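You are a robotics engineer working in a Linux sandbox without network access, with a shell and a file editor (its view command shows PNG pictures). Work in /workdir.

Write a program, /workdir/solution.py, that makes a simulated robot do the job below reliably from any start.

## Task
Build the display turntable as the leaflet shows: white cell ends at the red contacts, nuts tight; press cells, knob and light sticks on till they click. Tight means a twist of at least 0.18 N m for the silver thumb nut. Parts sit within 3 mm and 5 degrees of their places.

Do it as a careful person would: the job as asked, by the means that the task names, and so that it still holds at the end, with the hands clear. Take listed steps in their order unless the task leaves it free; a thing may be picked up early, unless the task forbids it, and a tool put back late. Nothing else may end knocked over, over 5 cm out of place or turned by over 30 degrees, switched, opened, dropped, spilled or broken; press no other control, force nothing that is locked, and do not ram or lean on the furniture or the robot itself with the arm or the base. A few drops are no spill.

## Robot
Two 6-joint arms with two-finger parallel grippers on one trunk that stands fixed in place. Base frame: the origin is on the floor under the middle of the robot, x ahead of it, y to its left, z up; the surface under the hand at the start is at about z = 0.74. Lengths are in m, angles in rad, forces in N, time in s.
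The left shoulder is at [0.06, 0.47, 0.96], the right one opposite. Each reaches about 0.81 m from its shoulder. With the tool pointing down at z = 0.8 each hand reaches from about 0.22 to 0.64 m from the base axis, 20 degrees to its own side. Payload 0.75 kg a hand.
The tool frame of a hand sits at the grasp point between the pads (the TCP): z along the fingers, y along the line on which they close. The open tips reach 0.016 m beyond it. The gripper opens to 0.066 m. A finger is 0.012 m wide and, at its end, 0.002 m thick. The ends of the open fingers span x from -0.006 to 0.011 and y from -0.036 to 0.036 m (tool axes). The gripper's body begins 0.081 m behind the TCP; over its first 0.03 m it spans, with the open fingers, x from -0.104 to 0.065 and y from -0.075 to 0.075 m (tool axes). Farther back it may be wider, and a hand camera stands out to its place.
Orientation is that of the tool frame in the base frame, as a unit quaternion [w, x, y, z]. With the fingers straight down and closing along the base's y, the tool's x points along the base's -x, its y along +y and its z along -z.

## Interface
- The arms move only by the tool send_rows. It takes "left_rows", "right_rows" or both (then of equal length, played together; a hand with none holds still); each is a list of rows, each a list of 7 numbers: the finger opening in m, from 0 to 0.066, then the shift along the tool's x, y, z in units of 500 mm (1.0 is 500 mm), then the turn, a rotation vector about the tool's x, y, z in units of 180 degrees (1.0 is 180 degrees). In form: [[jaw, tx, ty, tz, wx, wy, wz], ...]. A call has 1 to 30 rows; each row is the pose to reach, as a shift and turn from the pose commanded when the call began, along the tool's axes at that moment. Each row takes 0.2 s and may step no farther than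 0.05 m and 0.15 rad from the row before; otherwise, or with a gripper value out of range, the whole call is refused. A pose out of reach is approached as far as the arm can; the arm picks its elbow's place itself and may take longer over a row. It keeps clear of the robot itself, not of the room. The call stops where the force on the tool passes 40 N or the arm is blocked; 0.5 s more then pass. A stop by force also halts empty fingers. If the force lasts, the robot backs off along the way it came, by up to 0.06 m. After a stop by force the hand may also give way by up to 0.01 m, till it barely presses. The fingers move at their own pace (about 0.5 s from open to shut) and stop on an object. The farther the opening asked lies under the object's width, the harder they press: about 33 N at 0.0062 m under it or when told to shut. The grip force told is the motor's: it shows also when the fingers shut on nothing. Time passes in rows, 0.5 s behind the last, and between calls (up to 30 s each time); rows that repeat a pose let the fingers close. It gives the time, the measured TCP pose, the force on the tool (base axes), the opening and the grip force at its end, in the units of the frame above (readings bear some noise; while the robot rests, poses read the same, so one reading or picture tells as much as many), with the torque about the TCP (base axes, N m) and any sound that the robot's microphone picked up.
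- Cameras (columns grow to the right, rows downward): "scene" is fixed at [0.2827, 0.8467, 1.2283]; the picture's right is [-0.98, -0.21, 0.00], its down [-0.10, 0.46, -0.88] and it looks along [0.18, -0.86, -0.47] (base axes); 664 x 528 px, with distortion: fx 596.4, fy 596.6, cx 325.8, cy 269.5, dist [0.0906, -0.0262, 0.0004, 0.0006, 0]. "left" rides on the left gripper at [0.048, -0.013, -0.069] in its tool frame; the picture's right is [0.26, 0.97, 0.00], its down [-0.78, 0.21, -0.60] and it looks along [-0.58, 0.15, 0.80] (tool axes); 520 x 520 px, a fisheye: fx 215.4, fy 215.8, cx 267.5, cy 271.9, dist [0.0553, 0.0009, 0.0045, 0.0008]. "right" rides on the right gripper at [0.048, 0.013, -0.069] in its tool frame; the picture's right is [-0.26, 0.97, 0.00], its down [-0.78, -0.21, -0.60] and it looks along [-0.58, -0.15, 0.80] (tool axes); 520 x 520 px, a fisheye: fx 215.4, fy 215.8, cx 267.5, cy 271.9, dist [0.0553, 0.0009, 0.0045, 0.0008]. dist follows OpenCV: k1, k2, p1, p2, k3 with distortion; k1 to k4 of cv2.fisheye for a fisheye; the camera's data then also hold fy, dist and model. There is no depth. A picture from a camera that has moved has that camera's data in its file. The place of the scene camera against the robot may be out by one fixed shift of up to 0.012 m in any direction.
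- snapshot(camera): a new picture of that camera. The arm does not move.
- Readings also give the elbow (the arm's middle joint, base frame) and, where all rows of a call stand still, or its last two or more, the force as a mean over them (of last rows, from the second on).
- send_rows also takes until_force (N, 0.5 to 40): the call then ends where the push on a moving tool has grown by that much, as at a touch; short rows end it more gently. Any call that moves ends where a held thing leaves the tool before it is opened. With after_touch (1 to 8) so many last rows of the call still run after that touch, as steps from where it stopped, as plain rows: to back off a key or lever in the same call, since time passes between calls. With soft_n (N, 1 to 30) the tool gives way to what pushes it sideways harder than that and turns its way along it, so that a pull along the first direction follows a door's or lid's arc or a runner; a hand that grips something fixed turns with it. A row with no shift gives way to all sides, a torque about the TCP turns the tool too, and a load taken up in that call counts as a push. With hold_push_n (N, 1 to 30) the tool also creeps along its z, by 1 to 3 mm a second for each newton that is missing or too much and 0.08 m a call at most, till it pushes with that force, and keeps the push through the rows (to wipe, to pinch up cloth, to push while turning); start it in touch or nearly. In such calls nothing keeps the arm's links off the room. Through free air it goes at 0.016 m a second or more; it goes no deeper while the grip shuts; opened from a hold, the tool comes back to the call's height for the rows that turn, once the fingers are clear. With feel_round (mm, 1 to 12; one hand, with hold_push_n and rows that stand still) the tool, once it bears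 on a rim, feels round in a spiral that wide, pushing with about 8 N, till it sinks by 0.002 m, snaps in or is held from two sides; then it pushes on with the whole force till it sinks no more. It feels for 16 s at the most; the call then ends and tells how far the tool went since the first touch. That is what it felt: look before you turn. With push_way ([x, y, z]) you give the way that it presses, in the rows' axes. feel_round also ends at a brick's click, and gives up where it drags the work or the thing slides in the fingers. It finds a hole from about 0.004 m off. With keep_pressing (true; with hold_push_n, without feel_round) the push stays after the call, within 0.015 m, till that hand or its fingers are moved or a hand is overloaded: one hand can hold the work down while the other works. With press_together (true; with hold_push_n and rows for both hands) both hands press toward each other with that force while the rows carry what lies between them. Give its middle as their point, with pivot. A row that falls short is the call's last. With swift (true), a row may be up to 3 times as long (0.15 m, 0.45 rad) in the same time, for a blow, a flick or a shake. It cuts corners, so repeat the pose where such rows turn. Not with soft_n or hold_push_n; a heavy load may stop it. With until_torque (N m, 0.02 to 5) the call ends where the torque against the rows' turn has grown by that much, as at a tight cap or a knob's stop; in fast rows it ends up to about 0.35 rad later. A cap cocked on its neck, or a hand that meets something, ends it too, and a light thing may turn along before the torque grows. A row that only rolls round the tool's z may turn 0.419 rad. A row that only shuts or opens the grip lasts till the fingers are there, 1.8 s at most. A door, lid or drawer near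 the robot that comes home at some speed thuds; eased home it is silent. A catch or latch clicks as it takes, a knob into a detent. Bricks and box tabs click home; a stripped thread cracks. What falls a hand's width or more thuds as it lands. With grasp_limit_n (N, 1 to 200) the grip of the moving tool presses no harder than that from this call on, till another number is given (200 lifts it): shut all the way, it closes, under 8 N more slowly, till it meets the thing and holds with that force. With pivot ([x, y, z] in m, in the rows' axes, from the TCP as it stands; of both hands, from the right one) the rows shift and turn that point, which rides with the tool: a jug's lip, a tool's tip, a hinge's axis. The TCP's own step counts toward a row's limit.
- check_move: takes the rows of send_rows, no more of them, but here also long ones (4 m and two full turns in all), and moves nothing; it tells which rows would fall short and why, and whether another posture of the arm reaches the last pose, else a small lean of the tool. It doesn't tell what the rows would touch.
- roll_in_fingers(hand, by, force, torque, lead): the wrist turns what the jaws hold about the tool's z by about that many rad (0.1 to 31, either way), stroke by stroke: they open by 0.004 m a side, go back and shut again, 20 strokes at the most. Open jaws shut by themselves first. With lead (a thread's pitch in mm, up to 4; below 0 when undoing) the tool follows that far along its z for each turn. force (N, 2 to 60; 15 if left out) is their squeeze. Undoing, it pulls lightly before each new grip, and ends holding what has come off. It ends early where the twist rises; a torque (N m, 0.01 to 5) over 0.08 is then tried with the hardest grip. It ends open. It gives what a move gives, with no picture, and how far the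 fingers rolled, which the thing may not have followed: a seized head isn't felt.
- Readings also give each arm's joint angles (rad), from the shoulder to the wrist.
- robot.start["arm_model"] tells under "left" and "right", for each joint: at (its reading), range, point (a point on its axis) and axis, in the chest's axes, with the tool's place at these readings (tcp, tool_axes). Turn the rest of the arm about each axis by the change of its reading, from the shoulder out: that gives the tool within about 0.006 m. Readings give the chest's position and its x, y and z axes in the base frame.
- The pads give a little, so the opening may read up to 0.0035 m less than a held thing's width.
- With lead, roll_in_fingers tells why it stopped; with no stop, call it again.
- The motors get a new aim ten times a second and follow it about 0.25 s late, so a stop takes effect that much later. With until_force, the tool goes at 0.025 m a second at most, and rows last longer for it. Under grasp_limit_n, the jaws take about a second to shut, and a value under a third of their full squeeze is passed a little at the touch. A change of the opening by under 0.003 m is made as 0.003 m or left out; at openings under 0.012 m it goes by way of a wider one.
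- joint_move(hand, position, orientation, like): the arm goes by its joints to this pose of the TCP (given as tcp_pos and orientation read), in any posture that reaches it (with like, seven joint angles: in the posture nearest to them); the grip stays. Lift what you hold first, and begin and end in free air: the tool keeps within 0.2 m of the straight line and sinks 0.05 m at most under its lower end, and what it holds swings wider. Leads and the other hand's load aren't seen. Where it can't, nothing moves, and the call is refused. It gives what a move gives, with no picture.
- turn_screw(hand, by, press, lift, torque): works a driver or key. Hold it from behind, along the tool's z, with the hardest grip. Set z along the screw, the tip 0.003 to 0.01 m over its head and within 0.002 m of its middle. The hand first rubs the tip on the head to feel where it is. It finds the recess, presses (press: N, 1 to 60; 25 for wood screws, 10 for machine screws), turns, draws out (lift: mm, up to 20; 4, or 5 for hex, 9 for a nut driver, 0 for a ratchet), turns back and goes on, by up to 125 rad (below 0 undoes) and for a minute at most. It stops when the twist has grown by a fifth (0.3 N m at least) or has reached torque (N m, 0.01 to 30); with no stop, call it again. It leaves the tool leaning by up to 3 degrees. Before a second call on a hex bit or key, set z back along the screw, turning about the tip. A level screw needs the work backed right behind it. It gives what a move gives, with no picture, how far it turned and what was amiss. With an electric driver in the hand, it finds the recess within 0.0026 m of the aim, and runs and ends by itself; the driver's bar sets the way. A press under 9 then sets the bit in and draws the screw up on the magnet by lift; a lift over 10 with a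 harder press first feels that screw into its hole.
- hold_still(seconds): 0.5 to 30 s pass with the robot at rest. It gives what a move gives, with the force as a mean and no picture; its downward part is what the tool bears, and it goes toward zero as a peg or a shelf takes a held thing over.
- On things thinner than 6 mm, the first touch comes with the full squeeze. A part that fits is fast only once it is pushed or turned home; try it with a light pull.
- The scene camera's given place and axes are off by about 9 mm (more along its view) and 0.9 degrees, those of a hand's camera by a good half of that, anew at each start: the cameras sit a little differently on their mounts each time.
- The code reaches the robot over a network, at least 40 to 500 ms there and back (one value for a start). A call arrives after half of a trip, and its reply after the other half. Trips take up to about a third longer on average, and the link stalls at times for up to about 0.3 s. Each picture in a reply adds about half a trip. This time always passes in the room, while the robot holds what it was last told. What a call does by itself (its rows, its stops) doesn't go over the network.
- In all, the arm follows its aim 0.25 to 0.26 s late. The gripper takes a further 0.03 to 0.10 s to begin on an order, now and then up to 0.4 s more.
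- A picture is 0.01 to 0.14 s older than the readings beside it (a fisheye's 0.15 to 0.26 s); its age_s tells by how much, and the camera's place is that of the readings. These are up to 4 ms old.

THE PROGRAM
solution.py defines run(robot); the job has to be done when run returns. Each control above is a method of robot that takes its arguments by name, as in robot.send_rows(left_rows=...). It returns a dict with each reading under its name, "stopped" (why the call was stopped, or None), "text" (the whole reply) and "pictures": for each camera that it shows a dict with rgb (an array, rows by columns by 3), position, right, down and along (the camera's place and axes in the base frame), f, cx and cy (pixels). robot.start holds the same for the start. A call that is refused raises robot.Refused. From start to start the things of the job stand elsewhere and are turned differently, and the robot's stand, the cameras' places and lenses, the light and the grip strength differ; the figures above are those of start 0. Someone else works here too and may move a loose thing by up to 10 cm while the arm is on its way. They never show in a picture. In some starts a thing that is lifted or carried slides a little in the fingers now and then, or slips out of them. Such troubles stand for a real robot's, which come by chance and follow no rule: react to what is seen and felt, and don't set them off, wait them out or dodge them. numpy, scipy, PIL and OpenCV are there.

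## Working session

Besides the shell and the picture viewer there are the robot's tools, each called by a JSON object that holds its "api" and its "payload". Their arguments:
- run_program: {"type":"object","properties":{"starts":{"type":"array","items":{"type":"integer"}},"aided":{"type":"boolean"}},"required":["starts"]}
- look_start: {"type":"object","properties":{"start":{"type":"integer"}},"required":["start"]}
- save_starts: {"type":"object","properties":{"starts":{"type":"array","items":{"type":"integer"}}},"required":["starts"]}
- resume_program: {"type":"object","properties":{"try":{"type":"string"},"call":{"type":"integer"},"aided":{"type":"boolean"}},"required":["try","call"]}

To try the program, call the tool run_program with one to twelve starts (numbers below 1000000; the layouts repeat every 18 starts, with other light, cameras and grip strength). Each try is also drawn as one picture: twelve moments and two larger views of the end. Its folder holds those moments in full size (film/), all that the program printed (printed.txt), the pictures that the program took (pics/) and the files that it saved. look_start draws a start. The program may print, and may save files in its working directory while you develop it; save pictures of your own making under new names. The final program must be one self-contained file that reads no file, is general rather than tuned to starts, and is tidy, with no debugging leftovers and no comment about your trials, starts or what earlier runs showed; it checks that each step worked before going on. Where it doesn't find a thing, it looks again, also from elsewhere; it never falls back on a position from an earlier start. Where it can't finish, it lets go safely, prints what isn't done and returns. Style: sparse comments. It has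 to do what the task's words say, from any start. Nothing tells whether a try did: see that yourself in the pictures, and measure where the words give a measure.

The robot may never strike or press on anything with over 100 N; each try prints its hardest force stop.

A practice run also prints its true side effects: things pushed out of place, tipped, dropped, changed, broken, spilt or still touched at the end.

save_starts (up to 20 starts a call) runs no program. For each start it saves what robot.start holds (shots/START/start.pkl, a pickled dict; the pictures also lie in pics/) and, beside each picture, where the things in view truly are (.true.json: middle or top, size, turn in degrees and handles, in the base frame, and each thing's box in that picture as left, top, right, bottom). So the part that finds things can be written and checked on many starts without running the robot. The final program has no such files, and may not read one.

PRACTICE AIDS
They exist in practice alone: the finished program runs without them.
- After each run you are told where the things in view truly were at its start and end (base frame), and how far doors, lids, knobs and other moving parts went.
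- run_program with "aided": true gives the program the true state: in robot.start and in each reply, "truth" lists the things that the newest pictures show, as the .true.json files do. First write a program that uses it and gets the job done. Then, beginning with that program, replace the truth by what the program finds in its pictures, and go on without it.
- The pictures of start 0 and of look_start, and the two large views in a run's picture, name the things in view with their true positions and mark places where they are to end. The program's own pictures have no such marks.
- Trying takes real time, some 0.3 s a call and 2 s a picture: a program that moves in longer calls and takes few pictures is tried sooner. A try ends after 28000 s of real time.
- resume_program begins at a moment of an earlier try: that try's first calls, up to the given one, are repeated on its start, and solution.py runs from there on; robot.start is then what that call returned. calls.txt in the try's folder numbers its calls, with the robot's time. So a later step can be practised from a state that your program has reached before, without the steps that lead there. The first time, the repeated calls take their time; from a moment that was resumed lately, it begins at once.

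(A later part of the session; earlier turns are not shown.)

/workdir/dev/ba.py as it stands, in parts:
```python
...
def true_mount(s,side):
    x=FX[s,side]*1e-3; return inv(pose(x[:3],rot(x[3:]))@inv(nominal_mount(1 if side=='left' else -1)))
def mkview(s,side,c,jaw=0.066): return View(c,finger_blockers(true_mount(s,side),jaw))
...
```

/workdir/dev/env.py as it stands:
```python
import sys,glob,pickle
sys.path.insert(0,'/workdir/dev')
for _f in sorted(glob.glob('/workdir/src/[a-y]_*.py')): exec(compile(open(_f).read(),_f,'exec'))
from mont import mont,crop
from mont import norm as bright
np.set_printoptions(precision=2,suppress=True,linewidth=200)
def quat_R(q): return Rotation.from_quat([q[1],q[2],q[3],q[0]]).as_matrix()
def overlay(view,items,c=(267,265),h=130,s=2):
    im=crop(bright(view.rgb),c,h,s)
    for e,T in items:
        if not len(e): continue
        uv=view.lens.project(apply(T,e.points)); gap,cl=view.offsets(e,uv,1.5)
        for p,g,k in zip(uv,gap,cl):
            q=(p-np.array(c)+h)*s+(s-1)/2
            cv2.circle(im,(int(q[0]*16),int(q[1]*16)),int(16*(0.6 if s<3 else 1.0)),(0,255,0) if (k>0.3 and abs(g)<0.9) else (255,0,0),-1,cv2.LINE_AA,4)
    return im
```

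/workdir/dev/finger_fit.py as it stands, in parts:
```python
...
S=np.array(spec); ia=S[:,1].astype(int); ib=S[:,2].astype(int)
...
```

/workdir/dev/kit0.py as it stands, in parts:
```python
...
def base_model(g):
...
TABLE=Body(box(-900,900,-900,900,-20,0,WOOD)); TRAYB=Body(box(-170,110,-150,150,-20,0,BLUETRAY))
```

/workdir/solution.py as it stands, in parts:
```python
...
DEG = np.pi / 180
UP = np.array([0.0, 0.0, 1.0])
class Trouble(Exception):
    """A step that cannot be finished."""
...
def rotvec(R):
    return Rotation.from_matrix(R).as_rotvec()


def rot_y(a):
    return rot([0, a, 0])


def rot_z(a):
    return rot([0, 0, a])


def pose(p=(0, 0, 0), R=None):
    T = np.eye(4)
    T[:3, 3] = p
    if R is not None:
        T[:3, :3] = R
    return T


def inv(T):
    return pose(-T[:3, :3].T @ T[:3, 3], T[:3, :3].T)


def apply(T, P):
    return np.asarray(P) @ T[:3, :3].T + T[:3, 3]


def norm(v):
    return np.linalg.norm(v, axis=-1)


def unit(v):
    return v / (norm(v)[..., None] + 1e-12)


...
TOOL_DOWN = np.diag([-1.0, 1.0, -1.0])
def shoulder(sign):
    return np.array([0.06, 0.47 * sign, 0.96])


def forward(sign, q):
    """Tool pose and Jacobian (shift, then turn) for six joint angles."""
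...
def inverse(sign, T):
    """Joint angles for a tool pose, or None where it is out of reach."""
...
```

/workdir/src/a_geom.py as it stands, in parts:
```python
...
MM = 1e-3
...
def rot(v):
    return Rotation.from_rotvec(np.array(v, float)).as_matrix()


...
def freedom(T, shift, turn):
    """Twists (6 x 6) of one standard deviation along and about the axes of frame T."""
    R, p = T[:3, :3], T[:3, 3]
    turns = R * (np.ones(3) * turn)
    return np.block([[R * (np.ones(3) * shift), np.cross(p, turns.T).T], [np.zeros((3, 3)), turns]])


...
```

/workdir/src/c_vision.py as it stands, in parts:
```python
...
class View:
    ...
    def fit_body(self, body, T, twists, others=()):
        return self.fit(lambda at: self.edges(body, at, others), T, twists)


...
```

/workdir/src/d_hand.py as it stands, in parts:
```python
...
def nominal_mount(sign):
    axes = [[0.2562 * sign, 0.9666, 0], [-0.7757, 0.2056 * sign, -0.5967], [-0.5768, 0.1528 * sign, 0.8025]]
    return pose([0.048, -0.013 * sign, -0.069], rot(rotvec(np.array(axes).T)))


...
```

```bash
cd /workdir; cat > src/f_arm.py <<'E'


# ---------------------------------------------------------------- arm control

OPEN = 0.066
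PLAY = np.array([5.0, 14.0, 10.0, 3.0, 4.0, 4.0]) * 1e-3


class Arm:
    """A joint only follows once its aim leads it by its play, so every move is planned in joint space."""

    def __init__(self, robot, side):
        self.robot, self.side, self.sign = robot, side, 1 if side == 'left' else -1
        self.offset, self.jaw = np.zeros(6), OPEN
        self.low, self.high = -PLAY, PLAY
        self.read(robot.start)
        self.aim = self.q

    def read(self, reply):
        def get(name):
            return np.array(reply[f'{self.side}_{name}'])

        q = get('joint angles')[[0, 1, 3, 4, 5, 6]]
        T, J = forward(self.sign, q)
        R = Rotation.from_quat(np.roll(get('orientation'), -1)).as_matrix()
        weight = np.repeat([15, 0.7], 3)
        J, miss = J * weight[:, None], np.r_[get('tcp_pos') - T[:3, 3], rotvec(R @ T[:3, :3].T)] * weight
        self.q = q + np.linalg.solve(J.T @ J + np.eye(6), J.T @ miss)
        self.width, self.force, self.torque = get('grip_width'), get('wrist_force'), get('wrist_torque')
        self.squeeze, self.reply = get('grasp_force'), reply
        return reply

    @property
    def tool(self):
        return forward(self.sign, self.q + self.offset)[0]

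    def joints(self, T):
        q = inverse(self.sign, T)
        if q is None:
            raise Trouble(f'the {self.side} hand cannot reach {T[:3, 3].round(3)}')
        return q - self.offset

    def jump(self, q):
        """A move to an absolute pose, after which the commanded pose is known."""
        T = forward(self.sign, q)[0]
        orientation = np.roll(Rotation.from_matrix(T[:3, :3]).as_quat(), 1)
        self.read(self.robot.joint_move(hand=self.side, position=T[:3, 3].tolist(), orientation=orientation.tolist(),
                                        like=np.insert(q, 2, 0).tolist()))
        self.aim = q

    def send(self, path, **options):
        for i in range(0, len(path), 30):
            back = inv(forward(self.sign, self.aim)[0])
            steps = [back @ forward(self.sign, q)[0] for q in path[i:i + 30]]
            rows = [[float(self.jaw), *(S[:3, 3] / 0.5).tolist(), *(rotvec(S[:3, :3]) / np.pi).tolist()] for S in steps]
            reply = self.read(self.robot.send_rows(**{f'{self.side}_rows': rows}, **options))
            self.aim = self.q if reply['stopped'] else path[i:i + 30][-1]
            if reply['stopped']:
                break
        return reply

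    def ramp(self, a, b, step=0.04):
        d = forward(self.sign, (a + b) / 2)[1] @ (b - a)
        n = int(max(norm(d[:3]) / step, norm(d[3:]) / 0.12, np.abs(b - a).max() / 0.12)) + 1
        return list(np.linspace(a, b, n + 1)[1:])

    def follow(self, goals, step=0.04, learn=True, **options):
        """Passes through the joint angles in goals, leading each joint by its play."""
        q, lead, path = self.q, self.aim - self.q, [self.aim]
        for goal in goals:
            way = np.where(np.abs(goal - q) > 3e-4, np.sign(goal - q), 0)
            lead = np.where(way > 0, self.high, np.where(way < 0, self.low, lead))
            if np.abs(q + lead - path[-1]).max() > 3e-3:
                path.append(q + lead)
            path += self.ramp(path[-1], goal + lead, step)
            q = goal
        reply = self.send(path[1:] + path[-1:], **options)
        if learn and not reply['stopped']:
            self.high = np.where(way > 0, self.aim - self.q, self.high)
            self.low = np.where(way < 0, self.aim - self.q, self.low)
        return reply

    def measure_play(self):
        q, sway = self.q, np.array([1, -1, 1, 1, -1, 1]) * (PLAY + 5e-3)
        for goal in (q + sway, q - sway * 0.3, q + sway * 0.3):
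            self.follow([goal])

    def set_jaw(self, jaw, **options):
        self.jaw = jaw
        return self.send([self.aim] * 3, **options)

    def aimed(self, p, tilt=0.0, spin=0.0):
        """Tool pose at p, the fingers leaning away from the shoulder by tilt."""
        d = p - shoulder(self.sign)
        return pose(p, rot_z(np.arctan2(d[1], d[0])) @ rot_y(-tilt) @ TOOL_DOWN @ rot_z(spin))
E
cat > dev/mk.sh <<'E'
#!/bin/bash
# mk.sh script.py : solution.py = pieces + script
cd /workdir; cat src/[a-y]_*.py "$@" > solution.py
E
chmod +x dev/mk.sh
cat > dev/x1.py <<'E'

import pickle
def run(robot):
    L=Arm(robot,'left'); R=Arm(robot,'right'); log=[]; mv=[]
    tr={t['name']:t for t in robot.start['truth']}; b=tr['turntable base']; B=pose([*b['centre'][:2],0.74],rot_z(b['yaw']*DEG))
    def st(A,**k): return dict(side=A.side,q=A.q,aim=A.aim,low=A.low,high=A.high,F=A.force,M=A.torque,w=A.width,t=A.reply['t'],**k)
    def snap(A,name):
        o=robot.snapshot(camera=A.side); log.append(st(A,name=name,pic=o['pictures'][A.side],truth=o['truth']))
    home=lambda A: A.joints(A.aimed(np.array([0.3,0.4*A.sign,0.98])))
    for A in (L,R): A.jump(home(A)); print(A.reply['text'][:200]); print((A.aim-A.q)*1e3)
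    rng=np.random.default_rng(0)
    for A in (L,R):
        n=0
        while n<14:
            d=B[:3,3]-shoulder(A.sign); D=norm(d[:2]); u=np.array([*d[:2]/D,0]); v=np.cross(UP,u)
            p=B[:3,3]-u*rng.uniform(0,0.14)+v*rng.uniform(-.07,.07)+UP*rng.uniform(0.12,0.2)
            T=A.aimed(p,rng.uniform(0,0.5),rng.uniform(-2.5,2.5)*(n%2))
            q=inverse(A.sign,T)
            if q is None or q[2]<0.45: continue
            c=apply(inv(T@nominal_mount(A.sign)),B[:3,3])
            if unit(c)[2]<0.7: continue
            n+=1
            A.follow([q]); e0=A.q-q; A.measure_play(); mv.append(st(A,tag='play',e0=e0))
            for k in range(2): A.follow([q]); mv.append(st(A,tag='settle',goal=q))
            snap(A,'base')
        A.follow([home(A)])
    A=L
    posts=[apply(B,[sx*.09,sy*.068,0.035]) for sx in (-1,1) for sy in (-1,1)]
    p=min(posts,key=lambda p:norm(p-shoulder(1))); A.jaw=0.04
    A.follow([A.joints(A.aimed(p+UP*0.08))]); A.measure_play()
    for z in (0.06,0.04,0.02,0.005): A.follow([A.joints(A.aimed(p+UP*z))])
    snap(A,'post'); A.set_jaw(0.0); print('grip',A.width,A.squeeze,A.force); snap(A,'post')
    p=A.tool[:3,3]
    for k in range(1,6):
        A.follow([A.joints(A.aimed(p+[-0.01*k,0,0]))],learn=False); print(k,((A.tool[:3,3]-p)*1e3).round(1),A.force,A.torque,A.reply['stopped'])
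    snap(A,'drag'); print([t for t in log[-1]['truth'] if 'base' in t['name']])
    for k in range(1,5):
        A.follow([A.joints(A.aimed(p+[-0.05,0,0],0,0.15*k))],learn=False); print(k,((A.tool[:3,3]-p)*1e3).round(1),A.force,A.torque,A.reply['stopped'])
    snap(A,'turn'); print([t for t in log[-1]['truth'] if 'base' in t['name']])
    for k in range(1,5):
        A.follow([A.joints(A.aimed(p+[-0.05,0,0.008*k],0,0.6))],learn=False); print(k,((A.tool[:3,3]-p)*1e3).round(1),A.force,A.torque,A.reply['stopped'])
    snap(A,'lift'); print([t for t in log[-1]['truth'] if 'base' in t['name']])
    A.follow([A.joints(A.aimed(p+[-0.05,0,0],0,0.6))],learn=False); A.set_jaw(0.04)
    A.follow([A.joints(A.aimed(p+[-0.05,0,0.1],0,0.6))])
    pickle.dump((log,mv),open('log.pkl','wb'))
E
dev/mk.sh dev/x1.py; python -c "import ast;ast.parse(open('solution.py').read())"
```

```text
(no output)
```

{"api": "run_program", "payload": {"starts": [3,7], "aided": true}}

```text
start 3: the program ran to its end; ended at 330 s after 230 calls; force stops 0; side effects: none; picture: runs/009_start3/film.png
truly, at the start (base frame, m): turntable base middle [0.398, 0.08, 0.77], turned -39.0 degrees; gear motor middle [0.417, -0.203, 0.757], turned 98.0 degrees; green gear middle [0.461, -0.117, 0.754], turned -89.0 degrees; blue gear middle [0.386, -0.118, 0.754], turned -89.0 degrees; orange gear middle [0.544, -0.115, 0.768], turned -89.0 degrees; plywood deck middle [0.452, 0.368, 0.763], turned -89.0 degrees; red wheel middle [0.285, 0.454, 0.751], turned -89.0 degrees; red wheel middle [0.287, 0.394, 0.751], turned -89.0 degrees; red wheel middle [0.288, 0.334, 0.751], turned -89.0 degrees; red wheel middle [0.289, 0.274, 0.751], turned -89.0 degrees; round platter middle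 [0.54, -0.242, 0.767], turned -101.0 degrees; green backdrop middle [0.57, 0.37, 0.794], turned -89.0 degrees; round cell middle [0.305, -0.152, 0.757], turned -89.0 degrees; round cell middle [0.307, -0.252, 0.757], turned -89.0 degrees; silver thumb nut middle [0.33, 0.455, 0.752], turned -89.0 degrees; silver thumb nut middle [0.332, 0.395, 0.752], turned -89.0 degrees
truly, at the end (base frame, m): turntable base middle [0.365, 0.086, 0.77], turned -22.0 degrees; gear motor middle [0.417, -0.203, 0.757], turned 98.0 degrees; green gear middle [0.461, -0.117, 0.754], turned -89.0 degrees; blue gear middle [0.386, -0.118, 0.754], turned -89.0 degrees; orange gear middle [0.544, -0.115, 0.768], turned -89.0 degrees; plywood deck middle [0.452, 0.368, 0.763], turned -89.0 degrees; red wheel middle [0.285, 0.454, 0.751], turned -89.0 degrees; red wheel middle [0.287, 0.394, 0.751], turned -89.0 degrees; red wheel middle [0.288, 0.334, 0.751], turned -89.0 degrees; red wheel middle [0.289, 0.274, 0.751], turned -89.0 degrees; round platter middle [0.54, -0.242, 0.767], turned -101.0 degrees; green backdrop middle [0.57, 0.37, 0.794], turned -89.0 degrees; round cell middle [0.305, -0.152, 0.757], turned -89.0 degrees; round cell middle [0.307, -0.252, 0.757], turned -89.0 degrees; silver thumb nut middle [0.33, 0.455, 0.752], turned -89.0 degrees; silver thumb nut middle [0.332, 0.395, 0.752], turned -89.0 degrees
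t: 1.5
left_tcp_pos: [0.2993, 0.3992, 0.9765]
left_orientation: [-0.01, 0.142, 0.99, 0.002]
left_wrist_force: [3.6, -2.0, 0.9]
left_wrist_torque: [0.06, 0.07, 0.09]
left_grip_width: 0.0661
left_grasp_
[ -5.28322604 -16.39296976   2.02422233   1.80601488  -6.54045584
  -3.5441069 ]
t: 3.7
left_tcp_pos: [0.2988, 0.3993, 0.976]
left_orientation: [-0.01, 0.142, 0.99, 0.002]
left_wrist_force: [2.1, -1.4, 0.6]
left_wrist_torque: [0.07, 0.06, 0.05]
left_grip_width: 0.0661
left_grasp_f
[ -7.49429958 -15.43153796  -1.93701324  -0.21374108  -0.98702904
  -8.762143  ]
grip 0.0139 25.6 [2.5 0.7 4.7]
1 [-7.4 -0.8  0. ] [ 7.6 -4.4 -6.8] [-0.21  0.22 -0.07] None
2 [-18.2  -1.8   0.1] [ 7.1 -6.1 -7. ] [-0.21  0.22  0.08] None
3 [-27.1  -1.6   0.2] [ 6.2 -5.1 -7.8] [-0.37  0.18  0.11] None
4 [-36.9  -0.8   0.3] [ 5.6 -4.5 -8.9] [-0.34  0.04  0.15] None
5 [-45.9  -0.8   0.6] [ 7.4 -5.3 -8. ] [-0.12  0.14  0.14] None
[{'name': 'turntable base', 'centre': [0.373, 0.085, 0.77], 'size': [0.21, 0.17, 0.06], 'yaw': -28.0, 'tilt': 0, 'foot_top_z': [0.74, 0.8]}]
1 [-46.5   0.1   0.7] [ 5.7 -4.2 -8.1] [-0.29  0.22  0.24] None
2 [-46.9   1.    0.7] [ 5.9 -2.  -6.8] [-0.14  0.26  0.03] None
3 [-47.1   1.2   0.8] [ 6.1 -3.3 -7.4] [-0.14  0.3   0.25] None
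4 [-46.7   2.    1. ] [ 5.4 -2.1 -3.5] [0.12 0.27 0.06] None
[{'name': 'turntable base', 'centre': [0.373, 0.085, 0.77], 'size': [0.21, 0.17, 0.06], 'yaw': -28.0, 'tilt': 0, 'foot_top_z': [0.74, 0.799]}]
1 [-51.4   2.    3.9] [  5.6  -5.6 -11. ] [ 0.06  0.28 -0.06] None
2 [-51.    1.1  11.4] [  1.7  -3.4 -11.2] [-0.03  0.01  0.08] None
3 [-51.4   1.7  19.4] [  1.7  -0.4 -11.1] [ 0.02 -0.01  0.09] None
4 [-47.5   0.2  34.2] [-0.1 -0.4 -0.1] [-0.08 -0.04  0.01] stopped in row 3 (left hand): the held thing left the tool; the commanded pose is now the measured one
[{'name': 'turntable base', 'centre': [0.372, 0.081, 0.77], 'size': [0.21, 0.17, 0.06], 'yaw': -27.0, 'tilt': 0, 'foot_top_z': [0.74, 0.799]}]

start 7: the program ran to its end; ended at 387 s after 230 calls; force stops 0; side effects: none; picture: runs/009_start7/film.png
truly, at the start (base frame, m): turntable base middle [0.409, 0.067, 0.77], turned 27.0 degrees; gear motor middle [0.399, -0.189, 0.757], turned 62.0 degrees; green gear middle [0.46, -0.122, 0.754], turned -90.0 degrees; blue gear middle [0.385, -0.122, 0.754], turned -90.0 degrees; orange gear middle [0.543, -0.122, 0.768], turned -90.0 degrees; plywood deck middle [0.464, 0.362, 0.763], turned -90.0 degrees; red wheel middle [0.298, 0.45, 0.751], turned -90.0 degrees; red wheel middle [0.299, 0.39, 0.751], turned -90.0 degrees; red wheel middle [0.299, 0.331, 0.751], turned -90.0 degrees; red wheel middle [0.3, 0.271, 0.751], turned -90.0 degrees; round platter middle [0.521, -0.24, 0.767], turned -80.0 degrees; green backdrop middle [0.582, 0.362, 0.794], turned -90.0 degrees; round cell middle [0.304, -0.155, 0.757], turned -90.0 degrees; round cell middle [0.304, -0.255, 0.757], turned -90.0 degrees; silver thumb nut middle [0.343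, 0.451, 0.752], turned -90.0 degrees; silver thumb nut middle [0.344, 0.391, 0.752], turned -90.0 degrees
truly, at the end (base frame, m): turntable base middle [0.356, 0.072, 0.77], turned 27.0 degrees; gear motor middle [0.399, -0.189, 0.757], turned 62.0 degrees; green gear middle [0.46, -0.122, 0.754], turned -90.0 degrees; blue gear middle [0.385, -0.122, 0.754], turned -90.0 degrees; orange gear middle [0.543, -0.122, 0.768], turned -90.0 degrees; plywood deck middle [0.464, 0.362, 0.763], turned -90.0 degrees; red wheel middle [0.298, 0.45, 0.751], turned -90.0 degrees; red wheel middle [0.299, 0.39, 0.751], turned -90.0 degrees; red wheel middle [0.299, 0.331, 0.751], turned -90.0 degrees; red wheel middle [0.3, 0.271, 0.751], turned -90.0 degrees; round platter middle [0.521, -0.24, 0.767], turned -80.0 degrees; green backdrop middle [0.582, 0.362, 0.794], turned -90.0 degrees; round cell middle [0.304, -0.155, 0.757], turned -90.0 degrees; round cell middle [0.304, -0.255, 0.757], turned -90.0 degrees; silver thumb nut middle [0.343, 0.451, 0.752], turned -90.0 degrees; silver thumb nut middle [0.344, 0.391, 0.752], turned -90.0 degrees
t: 1.7
left_tcp_pos: [0.2992, 0.399, 0.9761]
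left_orientation: [-0.008, 0.141, 0.99, 0.001]
left_wrist_force: [4.4, -2.0, 1.3]
left_wrist_torque: [0.01, 0.07, 0.08]
left_grip_width: 0.0661
left_grasp_
[ -4.47661846 -12.97030987  -2.38370528  -0.31639908  -0.11619186
  -5.07697934]
t: 4.4
left_tcp_pos: [0.2989, 0.3992, 0.9757]
left_orientation: [-0.008, 0.141, 0.99, 0.001]
left_wrist_force: [3.8, -2.1, 1.2]
left_wrist_torque: [0.05, 0.06, 0.13]
left_grip_width: 0.0661
left_grasp
[ -5.42993474 -17.46080428   2.33858929  -0.19675858  -5.5192609
  -9.38667742]
grip 0.0136 33.8 [-0.7  0.4  6.6]
1 [-1.6  2.7 -0.1] [ 8.6 -6.9 -6.3] [ 0.1  -0.1   0.15] None
2 [-4.6  5.2  0.3] [10.8 -6.1 -5.5] [ 0.16 -0.29  0.09] None
3 [-12.2   6.2   0.2] [10.7 -4.1 -7.2] [ 0.02 -0.4   0.03] None
4 [-21.7   7.9   0.3] [10.5 -4.2 -7. ] [ 0.15 -0.22  0.12] None
5 [-31.8   8.    0.4] [10.2 -2.7 -1.2] [ 0.05 -0.2   0.05] None
[{'name': 'turntable base', 'centre': [0.376, 0.072, 0.77], 'size': [0.21, 0.17, 0.06], 'yaw': 25.0, 'tilt': 0, 'foot_top_z': [0.74, 0.799]}]
1 [-33.8   7.4  -0.2] [3.2 9.  7. ] [ 0.06 -0.22  0.29] None
2 [-36.3   4.2   0.1] [ 5.2 -0.4 -6. ] [ 0.19 -0.3   0.12] None
3 [-37.5   4.1   0.1] [ 8.8 -4.  -6.5] [ 0.08 -0.25  0.21] None
4 [-37.4   4.1  -0. ] [3.6 4.9 3.4] [-0.01 -0.16  0.29] None
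[{'name': 'turntable base', 'centre': [0.371, 0.07, 0.77], 'size': [0.21, 0.17, 0.06], 'yaw': 26.0, 'tilt': 0, 'foot_top_z': [0.74, 0.799]}]
1 [-40.    5.5   0.7] [  5.1  -2.2 -10.6] [-0.1  -0.35  0.07] None
2 [-43.8   4.1   7.7] [  6.2  -5.2 -12.3] [-0.03  0.1   0.01] None
3 [-46.3   5.9  13.4] [  2.7  -1.9 -13.2] [-0.02  0.19 -0.03] None
4 [-48.1   6.   20.4] [  5.4  -4.9 -14. ] [ 0.2   0.33 -0.01] None
[{'name': 'turntable base', 'centre': [0.359, 0.072, 0.78], 'size': [0.21, 0.17, 0.06], 'yaw': 26.0, 'tilt': 5, 'foot_top_z': [0.739, 0.821]}]
```

```bash
cd /workdir/dev; cat > t1.py <<'E'
from ba import *
from scipy.optimize import least_squares
g=pickle.load(open('base_g.pkl','rb')); body=base_model(g)
out={}
for s in (3,7):
    log,mv=pickle.load(open(f'/workdir/runs/009_start{s}/log.pkl','rb'))
    for side,sg in (('left',1),('right',-1)):
        M=true_mount(s,side); obs=[]
        for o in log:
            if o['name']!='base' or o['side']!=side: continue
            v=mkview(s,side,o['pic']); tr=[t for t in o['truth'] if t['name']=='turntable base']
            if not tr: continue
            B=pose([*tr[0]['centre'][:2],0.74],rot_z(tr[0]['yaw']*DEG))
            T=inv(forward(sg,o['q'])[0]@M)@B
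            f=v.fit_body(body,T,freedom(inv(M),7*MM,2.5*DEG),[(TABLE,T)])
            f=v.fit_body(body,f.T,freedom(f.T,3*MM,1.5*DEG),[(TABLE,f.T)])
            print(s,side,round(f.score,2),f.count,end='; ')
            if f.score>0.5: obs.append((o['q'],f.T,o['aim']))
        print(); out[s,side]=(obs,M,B)
pickle.dump(out,open('obs009.pkl','wb'))
E
python t1.py; cat > t2.py <<'E'
from ba import *
from scipy.optimize import least_squares
out=pickle.load(open('obs009.pkl','rb'))
def grav(sg,q):
    # gravity torque proxy
    tau=np.zeros(6)
    T,J=forward(sg,q)
    w=T[:3,3]-0.12*T[:3,2]
    Jw=J[:3]+np.cross(J[3:].T,w-T[:3,3]).T
    return Jw[2]
for (s,side),(obs,M,B) in out.items():
    sg=1 if side=='left' else -1
    for mode in ('none','joint','joint+sag','joint+sag+mount'):
        def res(x):
            r=[]
            for q,T,aim in obs:
                dq=x[:6]*(mode!='none')+x[6:12]*grav(sg,q)*('sag' in mode)
                W=forward(sg,q+dq)[0]@pose(x[12:15]*('mount' in mode),rot(x[15:18]*('mount' in mode)))@M@T
                r.append(np.r_[(W[:3,3]-B[:3,3])*1e3,rotvec(W[:3,:3]@B[:3,:3].T)/DEG*2])
            r=np.array(r); r[:,[0,1,5]]-=x[18:21]
            return np.r_[r.ravel(),x[:18]*3,x[18:21]*2]
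        f=least_squares(res,np.zeros(21)); r=f.fun[:-21].reshape(-1,6)
        print(s,side,mode,'rms',np.sqrt((r**2).mean(0))/[1,1,1,2,2,2],'dq',f.x[:6]*1e3,'sag',f.x[6:12]*1e3 if 'sag' in mode else '', np.r_[f.x[12:15]*1e3,f.x[15:18]/DEG] if 'mount' in mode else '')
E
python t2.py
```

```text
3 left 0.8 895; 3 left 0.79 945; 3 left 0.83 799; 3 left 0.74 835; 3 left 0.77 898; 3 left 0.75 937; 3 left 0.8 979; 3 left 0.72 931; 3 left 0.76 978; 3 left 0.75 964; 3 left 0.81 946; 3 left 0.76 954; 3 left 0.74 863; 3 left 0.81 849; 
3 right 0.85 966; 3 right 0.77 926; 3 right 0.85 814; 3 right 0.83 860; 3 right 0.86 804; 3 right 0.79 925; 3 right 0.79 936; 3 right 0.84 859; 3 right 0.8 676; 3 right 0.77 838; 3 right 0.81 867; 3 right 0.76 884; 3 right 0.79 973; 3 right 0.8 778; 
7 left 0.71 815; 7 left 0.74 936; 7 left 0.71 786; 7 left 0.7 926; 7 left 0.71 923; 7 left 0.74 752; 7 left 0.77 854; 7 left 0.7 1020; 7 left 0.75 860; 7 left 0.68 962; 7 left 0.71 852; 7 left 0.67 855; 7 left 0.72 871; 7 left 0.73 788; 
7 right 0.82 974; 7 right 0.79 951; 7 right 0.79 870; 7 right 0.8 764; 7 right 0.84 803; 7 right 0.78 973; 7 right 0.79 1046; 7 right 0.72 837; 7 right 0.81 859; 7 right 0.7 868; 7 right 0.78 952; 7 right 0.77 973; 7 right 0.79 957; 7 right 0.81 875; 
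3 left none rms [3.52 3.04 3.29 1.51 3.06 0.59] dq [0. 0. 0. 0. 0. 0.] sag  
3 left joint rms [0.4  0.44 0.34 0.18 0.17 0.14] dq [ 24.94  -1.32   3.92 -63.23 -15.13   3.16] sag  
3 left joint+sag rms [0.41 0.36 0.33 0.18 0.18 0.14] dq [ 24.98   1.64   4.73 -63.23 -15.46   3.58] sag [ -0.     6.07   5.35  15.73 -53.11  -0.  ] 
3 left joint+sag+mount rms [0.26 0.24 0.26 0.11 0.14 0.12] dq [ 24.82   6.85   5.17 -62.83 -15.27   2.25] sag [ -0.     7.9   13.79   4.66 -27.07  -0.  ] [ 0.09 -0.08 -1.42 -0.06 -0.21 -0.13]
3 right none rms [2.   3.55 3.06 0.45 2.69 0.6 ] dq [0. 0. 0. 0. 0. 0.] sag  
3 right joint rms [0.54 0.43 0.34 0.2  0.33 0.2 ] dq [-15.77  -3.56  -0.48  21.49  29.65  42.89] sag  
3 right joint+sag rms [0.44 0.46 0.29 0.24 0.3  0.19] dq [-15.82   0.76  -3.16  21.47  31.41  42.55] sag [  0.     3.67   7.27  -1.81 -84.09  -0.  ] 
3 right joint+sag+mount rms [0.33 0.4  0.33 0.22 0.22 0.15] dq [-15.38  18.92 -11.8   20.85  32.67  20.31] sag [-0.   14.25  2.4   1.8  35.14  0.  ] [ 0.14 -0.8  -4.82 -0.21 -0.25  1.16]
7 left none rms [1.78 2.09 2.81 1.28 1.5  0.59] dq [0. 0. 0. 0. 0. 0.] sag  
7 left joint rms [0.69 0.52 0.36 0.22 0.31 0.1 ] dq [-12.91  -8.12   2.3   32.49   5.59  16.69] sag  
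7 left joint+sag rms [0.67 0.47 0.39 0.21 0.3  0.1 ] dq [-12.96  -5.45  -7.51  32.68   4.86  17.25] sag [ -0.     6.4  -35.15  15.5  -16.54  -0.  ] 
7 left joint+sag+mount rms [0.45 0.35 0.38 0.1  0.19 0.08] dq [-12.39  -3.06  -5.13  32.39   6.3    9.46] sag [ -0.     3.58 -18.3   -8.16 -15.1   -0.  ] [ 0.14  0.29 -1.01  0.04 -0.29 -0.54]
7 right none rms [1.46 1.32 0.8  0.47 0.3  0.24] dq [0. 0. 0. 0. 0. 0.] sag  
7 right joint rms [0.32 0.38 0.27 0.18 0.15 0.12] dq [  1.77  -4.74   7.61 -12.45   2.65  21.6 ] sag  
7 right joint+sag rms [0.31 0.39 0.24 0.19 0.14 0.12] dq [  1.77  -2.17   5.85 -12.47   2.93  21.61] sag [  0.     4.2   -3.33 -10.38  -7.99   0.  ] 
7 right joint+sag+mount rms [0.24 0.35 0.19 0.14 0.13 0.09] dq [  1.64   4.01   3.47 -12.6    5.19  10.14] sag [-0.    5.12  4.22 -4.31 19.1   0.  ] [ 0.31 -0.15 -1.81 -0.08 -0.21  0.58]
```

```bash
cd /workdir/dev; cat finger_fit.py; cat > t3.py <<'E'
from ba import *
for s in (3,7):
    log,mv=pickle.load(open(f'/workdir/runs/009_start{s}/log.pkl','rb'))
    for side,sg in (('left',1),('right',-1)):
        P=[m for m in mv if m['side']==side and m['tag']=='play']; S=[m for m in mv if m['side']==side and m['tag']=='settle']
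        print(s,side)
        for i,m in enumerate(P):
            T=forward(sg,m['q'])[0]; r=norm((T[:3,3]-shoulder(sg))[:2])
            er=[ (forward(sg,x['q'])[0][:3,3]-forward(sg,x['goal'])[0][:3,3])*1e3 for x in S[2*i:2*i+2]]
            if i%2==0: print(f"r{r:.2f} q2 {m['q'][2]:.2f} half",((m['high']-m['low'])*500).round(1),'mid',((m['high']+m['low'])*500).round(1),'err',norm(er[0]).round(2),norm(er[1]).round(2))
E
python t3.py
```

```text
from env import *
from scipy.optimize import least_squares
from scipy.sparse import lil_matrix
sts={int(f.split('/')[-2]):pickle.load(open(f,'rb')) for f in glob.glob('/workdir/shots/*/start.pkl')}
def mount(sg):
    R=np.array([[0.2562*sg,0.9666,0],[-0.7757,0.2056*sg,-0.5967],[-0.5768,0.1528*sg,0.8025]]).T
    return pose([0.048,-0.013*sg,-0.069],Rotation.from_matrix(R).as_matrix())
pics=[]
for s,st in sts.items():
    for side in ('left','right'): pics.append((s,side,0.066,st['pictures'][side]))
for s in (3,7,2):
    log,mv=pickle.load(open(f'/workdir/runs/006_start{s}/log.pkl','rb'))
    for i,j in ((0,.066),(1,.045),(5,.066),(6,.045)): pics.append((s,log[i]['side'],j,log[i]['pictures'][log[i]['side']]))
    for o in log[10:14]+log[-4:]: pics.append((s,o['side'],.066,o['pictures'][o['side']]))
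V=np.array([[5.2,0.3,16],[-4.4,0.3,16],[-27.8,7.3,-55],[21.7,9.2,-41]])
# segments: tip A-B, inner B-C, upper A-K
SEG=[(0,1,np.linspace(.2,.8,10)),(1,2,np.linspace(.05,.7,25)),(0,3,np.linspace(.06,.45,20))]
spec=[(sg,a,b,t) for sg in (-1,1) for a,b,ts in SEG for t in ts]
S=np.array(spec); ia=S[:,1].astype(int); ib=S[:,2].astype(int)
def pts(V,j,dt=0):
    t=S[:,3:]+dt; P=(V[ia]*(1-t)+V[ib]*t)*MM; P[:,1]=(P[:,1]+j/2)*S[:,0]; return P
def edges(view,V,j,T):
    P=pts(V,j); uv=view.lens.project(apply(T,P)); al=view.lens.project(apply(T,pts(V,j,1e-3)))-uv
    n=unit(al[:,::-1]*[1,-1])*(S[:,0]*np.where(S[:,2]==3,1,-1))[:,None]
    return Edges(P,n,np.tile([0.9,0,0],(len(P),1)))
views=[View(p[3]) for p in pics]; keys=sorted({p[:2] for p in pics})
X={}
for it in range(3):
    data=[]; sc=[]
    for v,(s,side,j,_) in zip(views,pics):
        M=inv(mount(1 if side=='left' else -1))
        if (s,side) not in X:
            f=v.fit(lambda T:edges(v,V,j,T),M,freedom(np.eye(4),4*MM,0.4*DEG))
            D=f.T@inv(M); X[s,side]=np.r_[D[:3,3],rotvec(D[:3,:3])]*1e3; v.slopes={}
        x=X[s,side]*1e-3; T=pose(x[:3],rot(x[3:]))@M
        e=edges(v,V,j,T); uv=v.lens.project(apply(T,e.points)); gap,cl=v.offsets(e,uv,3 if it<1 else 1.5)
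        data.append((uv+e.normals*gap[:,None],e.normals,cl,M,keys.index((s,side)),j,v.lens)); sc.append(np.mean(cl*(np.abs(gap)<.9)))
    print(np.sort(sc)[::6])
    def res(z):
        W=z[:12].reshape(4,3); xs=z[12:].reshape(-1,6); out=[]
        for uv,n,cl,M,k,j,lens in data:
            x=xs[k]*1e-3; T=pose(x[:3],rot(x[3:]))@M
            r=((lens.project(apply(T,pts(W,j)))-uv)*n).sum(1)*cl; out.append(np.arcsinh(r*2)/2)
        return np.concatenate(out+[(xs/[3,3,3,5,5,5]).ravel()*0.5,[W[2,2]+55,W[3,2]+41]])
    z0=np.r_[V.ravel(),np.concatenate([X[k] for k in keys])]
    n=len(S); sp=lil_matrix((len(res(z0)),len(z0)),dtype=int); sp[:,:12]=1
    for i,d in enumerate(data): sp[i*n:(i+1)*n,12+6*d[4]:18+6*d[4]]=1
    for i in range(6*len(keys)): sp[n*len(data)+i,12+i]=1
    z=z0
    for _ in range(5):
        from scipy.optimize._numdiff import approx_derivative
        J=approx_derivative(res,z,sparsity=sp,abs_step=1e-3,method='2-point').toarray(); z=z-np.linalg.solve(J.T@J+1e-6*np.eye(len(z)),J.T@res(z))
    V=z[:12].reshape(4,3); X={k:z[12+6*i:18+6*i] for i,k in enumerate(keys)}
    print(V, np.sqrt(np.mean(res(z)**2)))
xs=np.array(list(X.values())); print('mean',xs[::2].mean(0),xs[1::2].mean(0),'std',xs.std(0),'max',np.abs(xs).max(0)); print(xs[:8])
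pickle.dump((V,X),open('/workdir/dev/fingers.pkl','wb'))
o=np.argsort(sc)[[0,1,40]]
ims=[]
for i in o:
    s,side,j,_=pics[i]; x=X[s,side]*1e-3; T=pose(x[:3],rot(x[3:]))@inv(mount(1 if side=='left' else -1)); ims.append(overlay(views[i],[(edges(views[i],V,j,T),T)],(267,290),150,1.6))
mont(ims,'/workdir/dev/m1.png')
3 left
r0.42 q2 1.73 half [ 4.8 12.1  7.4  2.1  0.7  5.6] mid [  0.8 -18.  -11.3   0.    2.4  -1.1] err 1.13 1.46
r0.41 q2 1.72 half [ 2.4 11.4  9.6 -0.9  3.7  2.5] mid [  1.  -16.5  -9.5   0.2   1.5   2.7] err 2.02 2.56
r0.51 q2 1.54 half [ 4.1 13.   9.8  2.3  3.8  2.3] mid [ -0.4 -20.3  -8.8  -1.8  -5.4  -3.2] err 2.21 5.94
r0.42 q2 2.05 half [ 5.9 10.9  9.8  0.1  2.   8. ] mid [  0.2 -12.5 -11.3  -2.8  -3.2   2.8] err 2.06 1.37
r0.44 q2 1.77 half [ 5.7 13.  11.6  2.5  5.9  8.3] mid [  0.9 -16.2  -9.9  -2.1  -1.5   3.9] err 1.06 0.39
r0.41 q2 1.74 half [ 5.  10.1  7.4  3.1  2.9  8.5] mid [ -2.6 -13.7 -13.3   2.8   2.5  -0.9] err 0.71 1.11
r0.46 q2 1.84 half [ 5.3 11.1  8.7 -0.7  5.2  5.4] mid [ -0.3 -16.  -11.4  -2.6  -0.9   3.4] err 0.73 2.25
3 right
r0.56 q2 1.51 half [ 5.8 14.7 11.7 -4.8  3.3  6.6] mid [  0.2 -20.5 -11.9  -1.9  -2.3   1.7] err 3.16 2.62
r0.54 q2 1.52 half [ 2.3 12.5  7.9 -3.8  1.1  0.9] mid [ -0.8 -20.9 -12.   -0.1   1.    1.5] err 1.03 0.39
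r0.52 q2 1.68 half [ 5.  12.7  8.1 -0.1  0.7  6.9] mid [ -0.1 -18.3  -8.8   0.1  -3.7   0.7] err 1.47 1.42
r0.58 q2 1.33 half [ 3.1 14.1  8.9  4.3  1.6 -0.2] mid [  2.6 -23.3  -9.2   1.8  -4.    3.5] err 0.99 1.49
r0.57 q2 0.72 half [ 2.3 19.6 16.   3.9  8.1  2.4] mid [ -0.1 -25.7  -9.3   0.2  -0.8  -0.2] err 3.76 3.45
r0.60 q2 0.91 half [ 4.7 16.9 10.5  1.5  3.6  4.5] mid [ -1.  -25.2 -10.9   1.   -0.3  -2.5] err 0.29 1.51
r0.59 q2 1.32 half [ 2.6 14.6 10.4  4.9  7.2 -0.2] mid [  0.1 -22.9  -8.   -0.4  -6.4   0.2] err 3.04 4.96
7 left
r0.44 q2 1.66 half [ 5.7 11.6  5.1  3.  -0.5  3.1] mid [ -0.1 -17.  -12.8   2.5   1.   -4.3] err 1.07 1.98
r0.42 q2 1.65 half [ 4.9 10.   5.3  1.8 -0.8  5.4] mid [  2.  -15.4  -9.7  -0.4  -2.2   6.3] err 0.96 0.71
r0.53 q2 1.46 half [ 2.9 13.7  8.7  0.8  3.4  2.3] mid [  2.6 -20.7 -10.3   0.   -3.    5.5] err 2.65 0.88
r0.44 q2 1.99 half [ 3.7 10.5  8.2  2.7  3.   1. ] mid [  0.  -14.  -10.6   5.8  -2.3  -4.9] err 1.89 1.17
r0.45 q2 1.70 half [ 4.1 10.7  6.5 -0.1 -0.6  3.2] mid [ -1.4 -15.8 -11.7   0.6  -2.4   0.9] err 0.55 1.53
r0.43 q2 1.66 half [ 6.1 10.8  7.1  2.1  0.5  7. ] mid [ -1.1 -19.2  -5.5   4.   -2.7  -3.6] err 1.01 0.94
r0.48 q2 1.74 half [ 5.  13.   9.4  1.2  5.5  3.3] mid [  1.5 -17.9 -10.1  -1.1  -3.    1.2] err 1.56 0.35
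7 right
r0.55 q2 1.55 half [ 3.4 12.6  7.6  2.1  5.3  3.8] mid [  0.9 -21.8  -9.8  -1.6  -1.3   5.8] err 1.27 1.19
r0.53 q2 1.55 half [ 4.3 13.2  5.9  2.9 -0.9  2.9] mid [  0.  -16.8 -12.3   0.9  -1.2   1.9] err 1.24 1.87
r0.52 q2 1.71 half [ 4.  12.1  7.1  1.5 -0.7  2.3] mid [  0.6 -18.1  -9.3   1.6  -4.4   1.3] err 1.95 0.75
r0.57 q2 1.35 half [ 4.  14.7  8.6  1.9  4.4  3.6] mid [  1.7 -22.3  -9.7   0.3  -1.5  -0.7] err 1.46 1.08
r0.56 q2 0.80 half [ 1.5 15.5  6.5  3.5  4.   2.2] mid [  2.2 -26.7  -9.4  -1.3  -3.9   2. ] err 0.9 1.33
r0.59 q2 0.95 half [ 1.9 16.1 10.6  4.4  4.5  2.9] mid [ -0.8 -26.8  -4.8   0.9  -2.4  -2.3] err 2.87 0.89
r0.58 q2 1.35 half [ 4.2 15.3  9.9  3.6  4.5  5.3] mid [  1.3 -21.5 -11.4   1.4  -3.3   4.1] err 1.15 1.35
```

```bash
cd /workdir; python - <<'E'
s=open('src/f_arm.py').read()
a=s.index("    def ramp("); b=s.index("    def set_jaw")
s=s[:a]+'''    def ramp(self, a, b, step=0.04):
        d = forward(self.sign, (a + b) / 2)[1] @ (b - a)
        n = int(max(norm(d[:3]) / step, norm(d[3:]) / 0.12, np.abs(b - a).max() / 0.12)) + 1
        return list(np.linspace(a, b, n + 1)[1:])

    def friction(self, q):
        """Sag and play of each joint."""
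        reach = norm((forward(self.sign, q)[0][:3, 3] - shoulder(self.sign))[:2])
        return np.array([0, -39 * reach, -10, 0, -2, 0]) * 1e-3, np.array([4.5, 26 * reach, 8.5, 2.5, 3.5, 5]) * 1e-3

    def load(self):
        """Where each aim stands within its joint's play, from -1 to 1."""
        sag, play = self.friction(self.q)
        return (self.aim - self.q - sag) / play

    def follow(self, goals, step=0.04, **options):
        """Passes through the joint angles in goals, leading each joint by its play."""
        q, load, path = self.q, self.load(), [self.aim]

        def lead(q):
            sag, play = self.friction(q)
            return q + sag + play * load

        for goal in goals:
            load = np.where(goal > q, np.maximum(load, TAKE_UP), np.where(goal < q, np.minimum(load, -TAKE_UP), load))
            if np.abs(lead(q) - path[-1]).max() > 3e-3:
                path.append(lead(q))
            path += self.ramp(path[-1], lead(goal), step)
            q = goal
        last = path.pop()
        if EASE: path += [last + (path[-1] - last) * k for k in (0.4, 0.12)]
        return self.send(path[1:] + [last], **options)

    def trimmed(self, T):
        """Joint angles for T that leave alone the joints which would have to turn back by a hair."""
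        step = self.joints(T) - self.q
        idle = (np.abs(step) < HAIR) & (self.load() * np.sign(step) < 0.6)
        J = forward(self.sign, self.q)[1] * np.array([1, 1, 0.2, 0.02, 0.02, 0.05])[:, None]
        free = J[:, ~idle]
        step[~idle] += np.linalg.solve(free.T @ free + 1e-4 * np.eye(free.shape[1]), free.T @ J[:, idle] @ step[idle])
        return self.q + np.where(idle, 0, step)

'''+s[b:]
s=s.replace("PLAY = np.array([5.0, 14.0, 10.0, 3.0, 4.0, 4.0]) * 1e-3\n","TAKE_UP = 0.75\nEASE = True\nHAIR = np.array([2.5, 3, 3, 0.5, 0.5, 3]) * 1e-3\n").replace("        self.low, self.high = -PLAY, PLAY\n","")
open('src/f_arm.py','w').write(s)
E
cat > dev/x1.py <<'E'

import pickle
def run(robot):
    global EASE
    L=Arm(robot,'left'); R=Arm(robot,'right'); mv=[]
    def st(A,**k): return dict(side=A.side,q=A.q,aim=A.aim,F=A.force,M=A.torque,t=A.reply['t'],p=A.reply[A.side+'_tcp_pos'],ease=EASE,**k)
    home=lambda A: A.joints(A.aimed(np.array([0.3,0.4*A.sign,0.98])))
    for A in (L,R): A.jump(home(A))
    rng=np.random.default_rng(int(abs(L.reply['left_tcp_pos'][0])*1e4)+int(robot.start['left_tcp_pos'][0]*1e4))
    for A in (L,R):
        for n in range(12):
            EASE=n%2==0
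            r=rng.uniform(0.3,0.68); h=rng.uniform(0.3,0.8)*-A.sign
            tilt=np.arcsin(max(0,(r-0.575)/0.2))+rng.uniform(0,0.2)*(n%3==0)
            p=shoulder(A.sign)*[1,1,0]+[r*np.cos(h),r*np.sin(h),0.92]; spin=rng.uniform(-1,1)
            def do(tag,T,trim,step=0.04):
                q0=A.q; g=A.trimmed(T) if trim else A.joints(T); A.follow([g],step); mv.append(st(A,tag=tag,q0=q0,goal=g,T=T))
            do('travel',A.aimed(p+UP*0.04,tilt,spin),0)
            do('down',A.aimed(p,tilt,spin),0,0.01)
            p=p+np.r_[rng.normal(size=2)*1.5e-3,0]
            for k in range(3): do(f'trim{k}',A.aimed(p,tilt,spin),1)
            for k in range(1,5): do(f'desc{k}',A.aimed(p-UP*0.005*k,tilt,spin),1,0.003)
        A.follow([home(A)])
    pickle.dump(mv,open('log.pkl','wb'))
E
dev/mk.sh dev/x1.py
```

```text
(no output)
```

{"api": "run_program", "payload": {"starts": [3,7]}}

```text
start 3: the program crashed; ended at 196 s after 120 calls; force stops 0; side effects: none; picture: runs/010_start3/film.png
truly, at the start (base frame, m): turntable base middle [0.398, 0.08, 0.77], turned -39.0 degrees; gear motor middle [0.417, -0.203, 0.757], turned 98.0 degrees; green gear middle [0.461, -0.117, 0.754], turned -89.0 degrees; blue gear middle [0.386, -0.118, 0.754], turned -89.0 degrees; orange gear middle [0.544, -0.115, 0.768], turned -89.0 degrees; plywood deck middle [0.452, 0.368, 0.763], turned -89.0 degrees; red wheel middle [0.285, 0.454, 0.751], turned -89.0 degrees; red wheel middle [0.287, 0.394, 0.751], turned -89.0 degrees; red wheel middle [0.288, 0.334, 0.751], turned -89.0 degrees; red wheel middle [0.289, 0.274, 0.751], turned -89.0 degrees; round platter middle [0.54, -0.242, 0.767], turned -101.0 degrees; green backdrop middle [0.57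, 0.37, 0.794], turned -89.0 degrees; round cell middle [0.305, -0.152, 0.757], turned -89.0 degrees; round cell middle [0.307, -0.252, 0.757], turned -89.0 degrees; silver thumb nut middle [0.33, 0.455, 0.752], turned -89.0 degrees; silver thumb nut middle [0.332, 0.395, 0.752], turned -89.0 degrees
truly, at the end (base frame, m): turntable base middle [0.398, 0.08, 0.77], turned -39.0 degrees; gear motor middle [0.417, -0.203, 0.757], turned 98.0 degrees; green gear middle [0.461, -0.117, 0.754], turned -89.0 degrees; blue gear middle [0.386, -0.118, 0.754], turned -89.0 degrees; orange gear middle [0.544, -0.115, 0.768], turned -89.0 degrees; plywood deck middle [0.452, 0.368, 0.763], turned -89.0 degrees; red wheel middle [0.285, 0.454, 0.751], turned -89.0 degrees; red wheel middle [0.287, 0.394, 0.751], turned -89.0 degrees; red wheel middle [0.288, 0.334, 0.751], turned -89.0 degrees; red wheel middle [0.289, 0.274, 0.751], turned -89.0 degrees; round platter middle [0.54, -0.242, 0.767], turned -101.0 degrees; green backdrop middle [0.57, 0.37, 0.794], turned -89.0 degrees; round cell middle [0.307, -0.252, 0.757], turned -89.0 degrees; silver thumb nut middle [0.33, 0.455, 0.752], turned -89.0 degrees; silver thumb nut middle [0.332, 0.395, 0.752], turned -89.0 degrees; silver thumb nut middle [0.333, 0.335, 0.752], turned -89.0 degrees
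Traceback (most recent call last):
  File "solution.py", line 557, in run
    do('travel',A.aimed(p+UP*0.04,tilt,spin),0)
    ~~^^^^^^^^^^^^^^^^^^^^^^^^^^^^^^^^^^^^^^^^^
  File "solution.py", line 556, in do
    q0=A.q; g=A.trimmed(T) if trim else A.joints(T); A.follow([g],step); mv.append(st(A,tag=tag,q0=q0,goal=g,T=T))
                                        ~~~~~~~~^^^
  File "solution.py", line 468, in joints
    raise Trouble(f'the {self.side} hand cannot reach {T[:3, 3].round(3)}')
<run_path>.Trouble: the right hand cannot reach [ 0.503 -0.016  0.96 ]

start 7: the program crashed; ended at 372 s after 201 calls; force stops 0; side effects: none; picture: runs/010_start7/film.png
truly, at the start (base frame, m): turntable base middle [0.409, 0.067, 0.77], turned 27.0 degrees; gear motor middle [0.399, -0.189, 0.757], turned 62.0 degrees; green gear middle [0.46, -0.122, 0.754], turned -90.0 degrees; blue gear middle [0.385, -0.122, 0.754], turned -90.0 degrees; orange gear middle [0.543, -0.122, 0.768], turned -90.0 degrees; plywood deck middle [0.464, 0.362, 0.763], turned -90.0 degrees; red wheel middle [0.298, 0.45, 0.751], turned -90.0 degrees; red wheel middle [0.299, 0.39, 0.751], turned -90.0 degrees; red wheel middle [0.299, 0.331, 0.751], turned -90.0 degrees; red wheel middle [0.3, 0.271, 0.751], turned -90.0 degrees; round platter middle [0.521, -0.24, 0.767], turned -80.0 degrees; green backdrop middle [0.582, 0.362, 0.794], turned -90.0 degrees; round cell middle [0.304, -0.155, 0.757], turned -90.0 degrees; round cell middle [0.304, -0.255, 0.757], turned -90.0 degrees; silver thumb nut middle [0.343, 0.451, 0.752], turned -90.0 degrees; silver thumb nut middle [0.344, 0.391, 0.752], turned -90.0 degrees
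truly, at the end (base frame, m): turntable base middle [0.409, 0.067, 0.77], turned 27.0 degrees; gear motor middle [0.399, -0.189, 0.757], turned 62.0 degrees; green gear middle [0.46, -0.122, 0.754], turned -90.0 degrees; blue gear middle [0.385, -0.122, 0.754], turned -90.0 degrees; orange gear middle [0.543, -0.122, 0.768], turned -90.0 degrees; plywood deck middle [0.464, 0.362, 0.763], turned -90.0 degrees; red wheel middle [0.298, 0.45, 0.751], turned -90.0 degrees; red wheel middle [0.299, 0.39, 0.751], turned -90.0 degrees; red wheel middle [0.299, 0.331, 0.751], turned -90.0 degrees; red wheel middle [0.3, 0.271, 0.751], turned -90.0 degrees; round platter middle [0.521, -0.24, 0.767], turned -80.0 degrees; green backdrop middle [0.582, 0.362, 0.794], turned -90.0 degrees; round cell middle [0.304, -0.155, 0.757], turned -90.0 degrees; round cell middle [0.304, -0.255, 0.757], turned -90.0 degrees; silver thumb nut middle [0.343, 0.451, 0.752], turned -90.0 degrees; silver thumb nut middle [0.344, 0.391, 0.752], turned -90.0 degrees
Traceback (most recent call last):
  File "solution.py", line 557, in run
    do('travel',A.aimed(p+UP*0.04,tilt,spin),0)
    ~~^^^^^^^^^^^^^^^^^^^^^^^^^^^^^^^^^^^^^^^^^
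  File "solution.py", line 556, in do
    q0=A.q; g=A.trimmed(T) if trim else A.joints(T); A.follow([g],step); mv.append(st(A,tag=tag,q0=q0,goal=g,T=T))
                                        ~~~~~~~~^^^
  File "solution.py", line 468, in joints
    raise Trouble(f'the {self.side} hand cannot reach {T[:3, 3].round(3)}')
<run_path>.Trouble: the right hand cannot reach [ 0.617 -0.185  0.96 ]
```

```bash
cd /workdir/dev; cat > t3.py <<'E'
from ba import *
mv=[]
for f in sorted(glob.glob(f'/workdir/runs/{sys.argv[1]}_start*/log.pkl')): mv+=pickle.load(open(f,'rb'))
for m in mv:
    sg=m['sg']=1 if m['side']=='left' else -1; T=forward(sg,m['q'])[0]; d=T[:3,3]-m['T'][:3,3]; u=unit((T[:3,3]-shoulder(sg))*[1,1,0])
    m['err']=np.array([d@u,d@np.cross(UP,u),d[2]])*1e3; m['ang']=norm(rotvec(T[:3,:3]@m['T'][:3,:3].T))/DEG; m['r']=norm((T[:3,3]-shoulder(sg))[:2])
for ease in sorted({m['ease'] for m in mv}):
  for tag in dict.fromkeys(m['tag'] for m in mv):
    X=[m for m in mv if m['tag']==tag and m['ease']==ease]; E=np.array([m['err'] for m in X]); Q=np.array([m['q']-m['goal'] for m in X])*1e3
    print(ease,tag,'rms',np.sqrt((E**2).mean(0)),'max',np.abs(E).max(0),'ang',np.max([m['ang'] for m in X]).round(2),'qrms',np.sqrt((Q**2).mean(0)).round(1))
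for j in range(6):
  for way in (1,-1):
    out=f'{j} {way:+d}'
    for lo,hi in ((2,8),(8,60),(60,9000)):
        X=[m for m in mv if lo<way*(m['q']-m['q0'])[j]*1e3<hi]
        if len(X)<4: continue
        e=np.array([(m['aim']-m['q'])[j] for m in X])*1e3; A=np.array([[1,m['r']-0.5] for m in X]); c=np.linalg.lstsq(A,e,rcond=None)[0]
        out+=f'  [{lo}-{hi}] n={len(X)} c={c} sd={(e-A@c).std():.2f}'
    print(out)
E
python t3.py 010
```

```text
0 +1
0 -1
1 +1
1 -1
2 +1
2 -1
3 +1
3 -1
4 +1
4 -1
5 +1
5 -1
```

```bash
cd /workdir; sed -i 's/(r-0.575)\/0.2/(r-0.555)\/0.2/; s/rng.uniform(0.3,0.68)/rng.uniform(0.3,0.655)/; s/0.92\]; spin/0.885]; spin/; s/p+UP\*0.04,tilt/p+UP*0.03,tilt/' dev/x1.py; dev/mk.sh dev/x1.py
```

```text
(no output)
```

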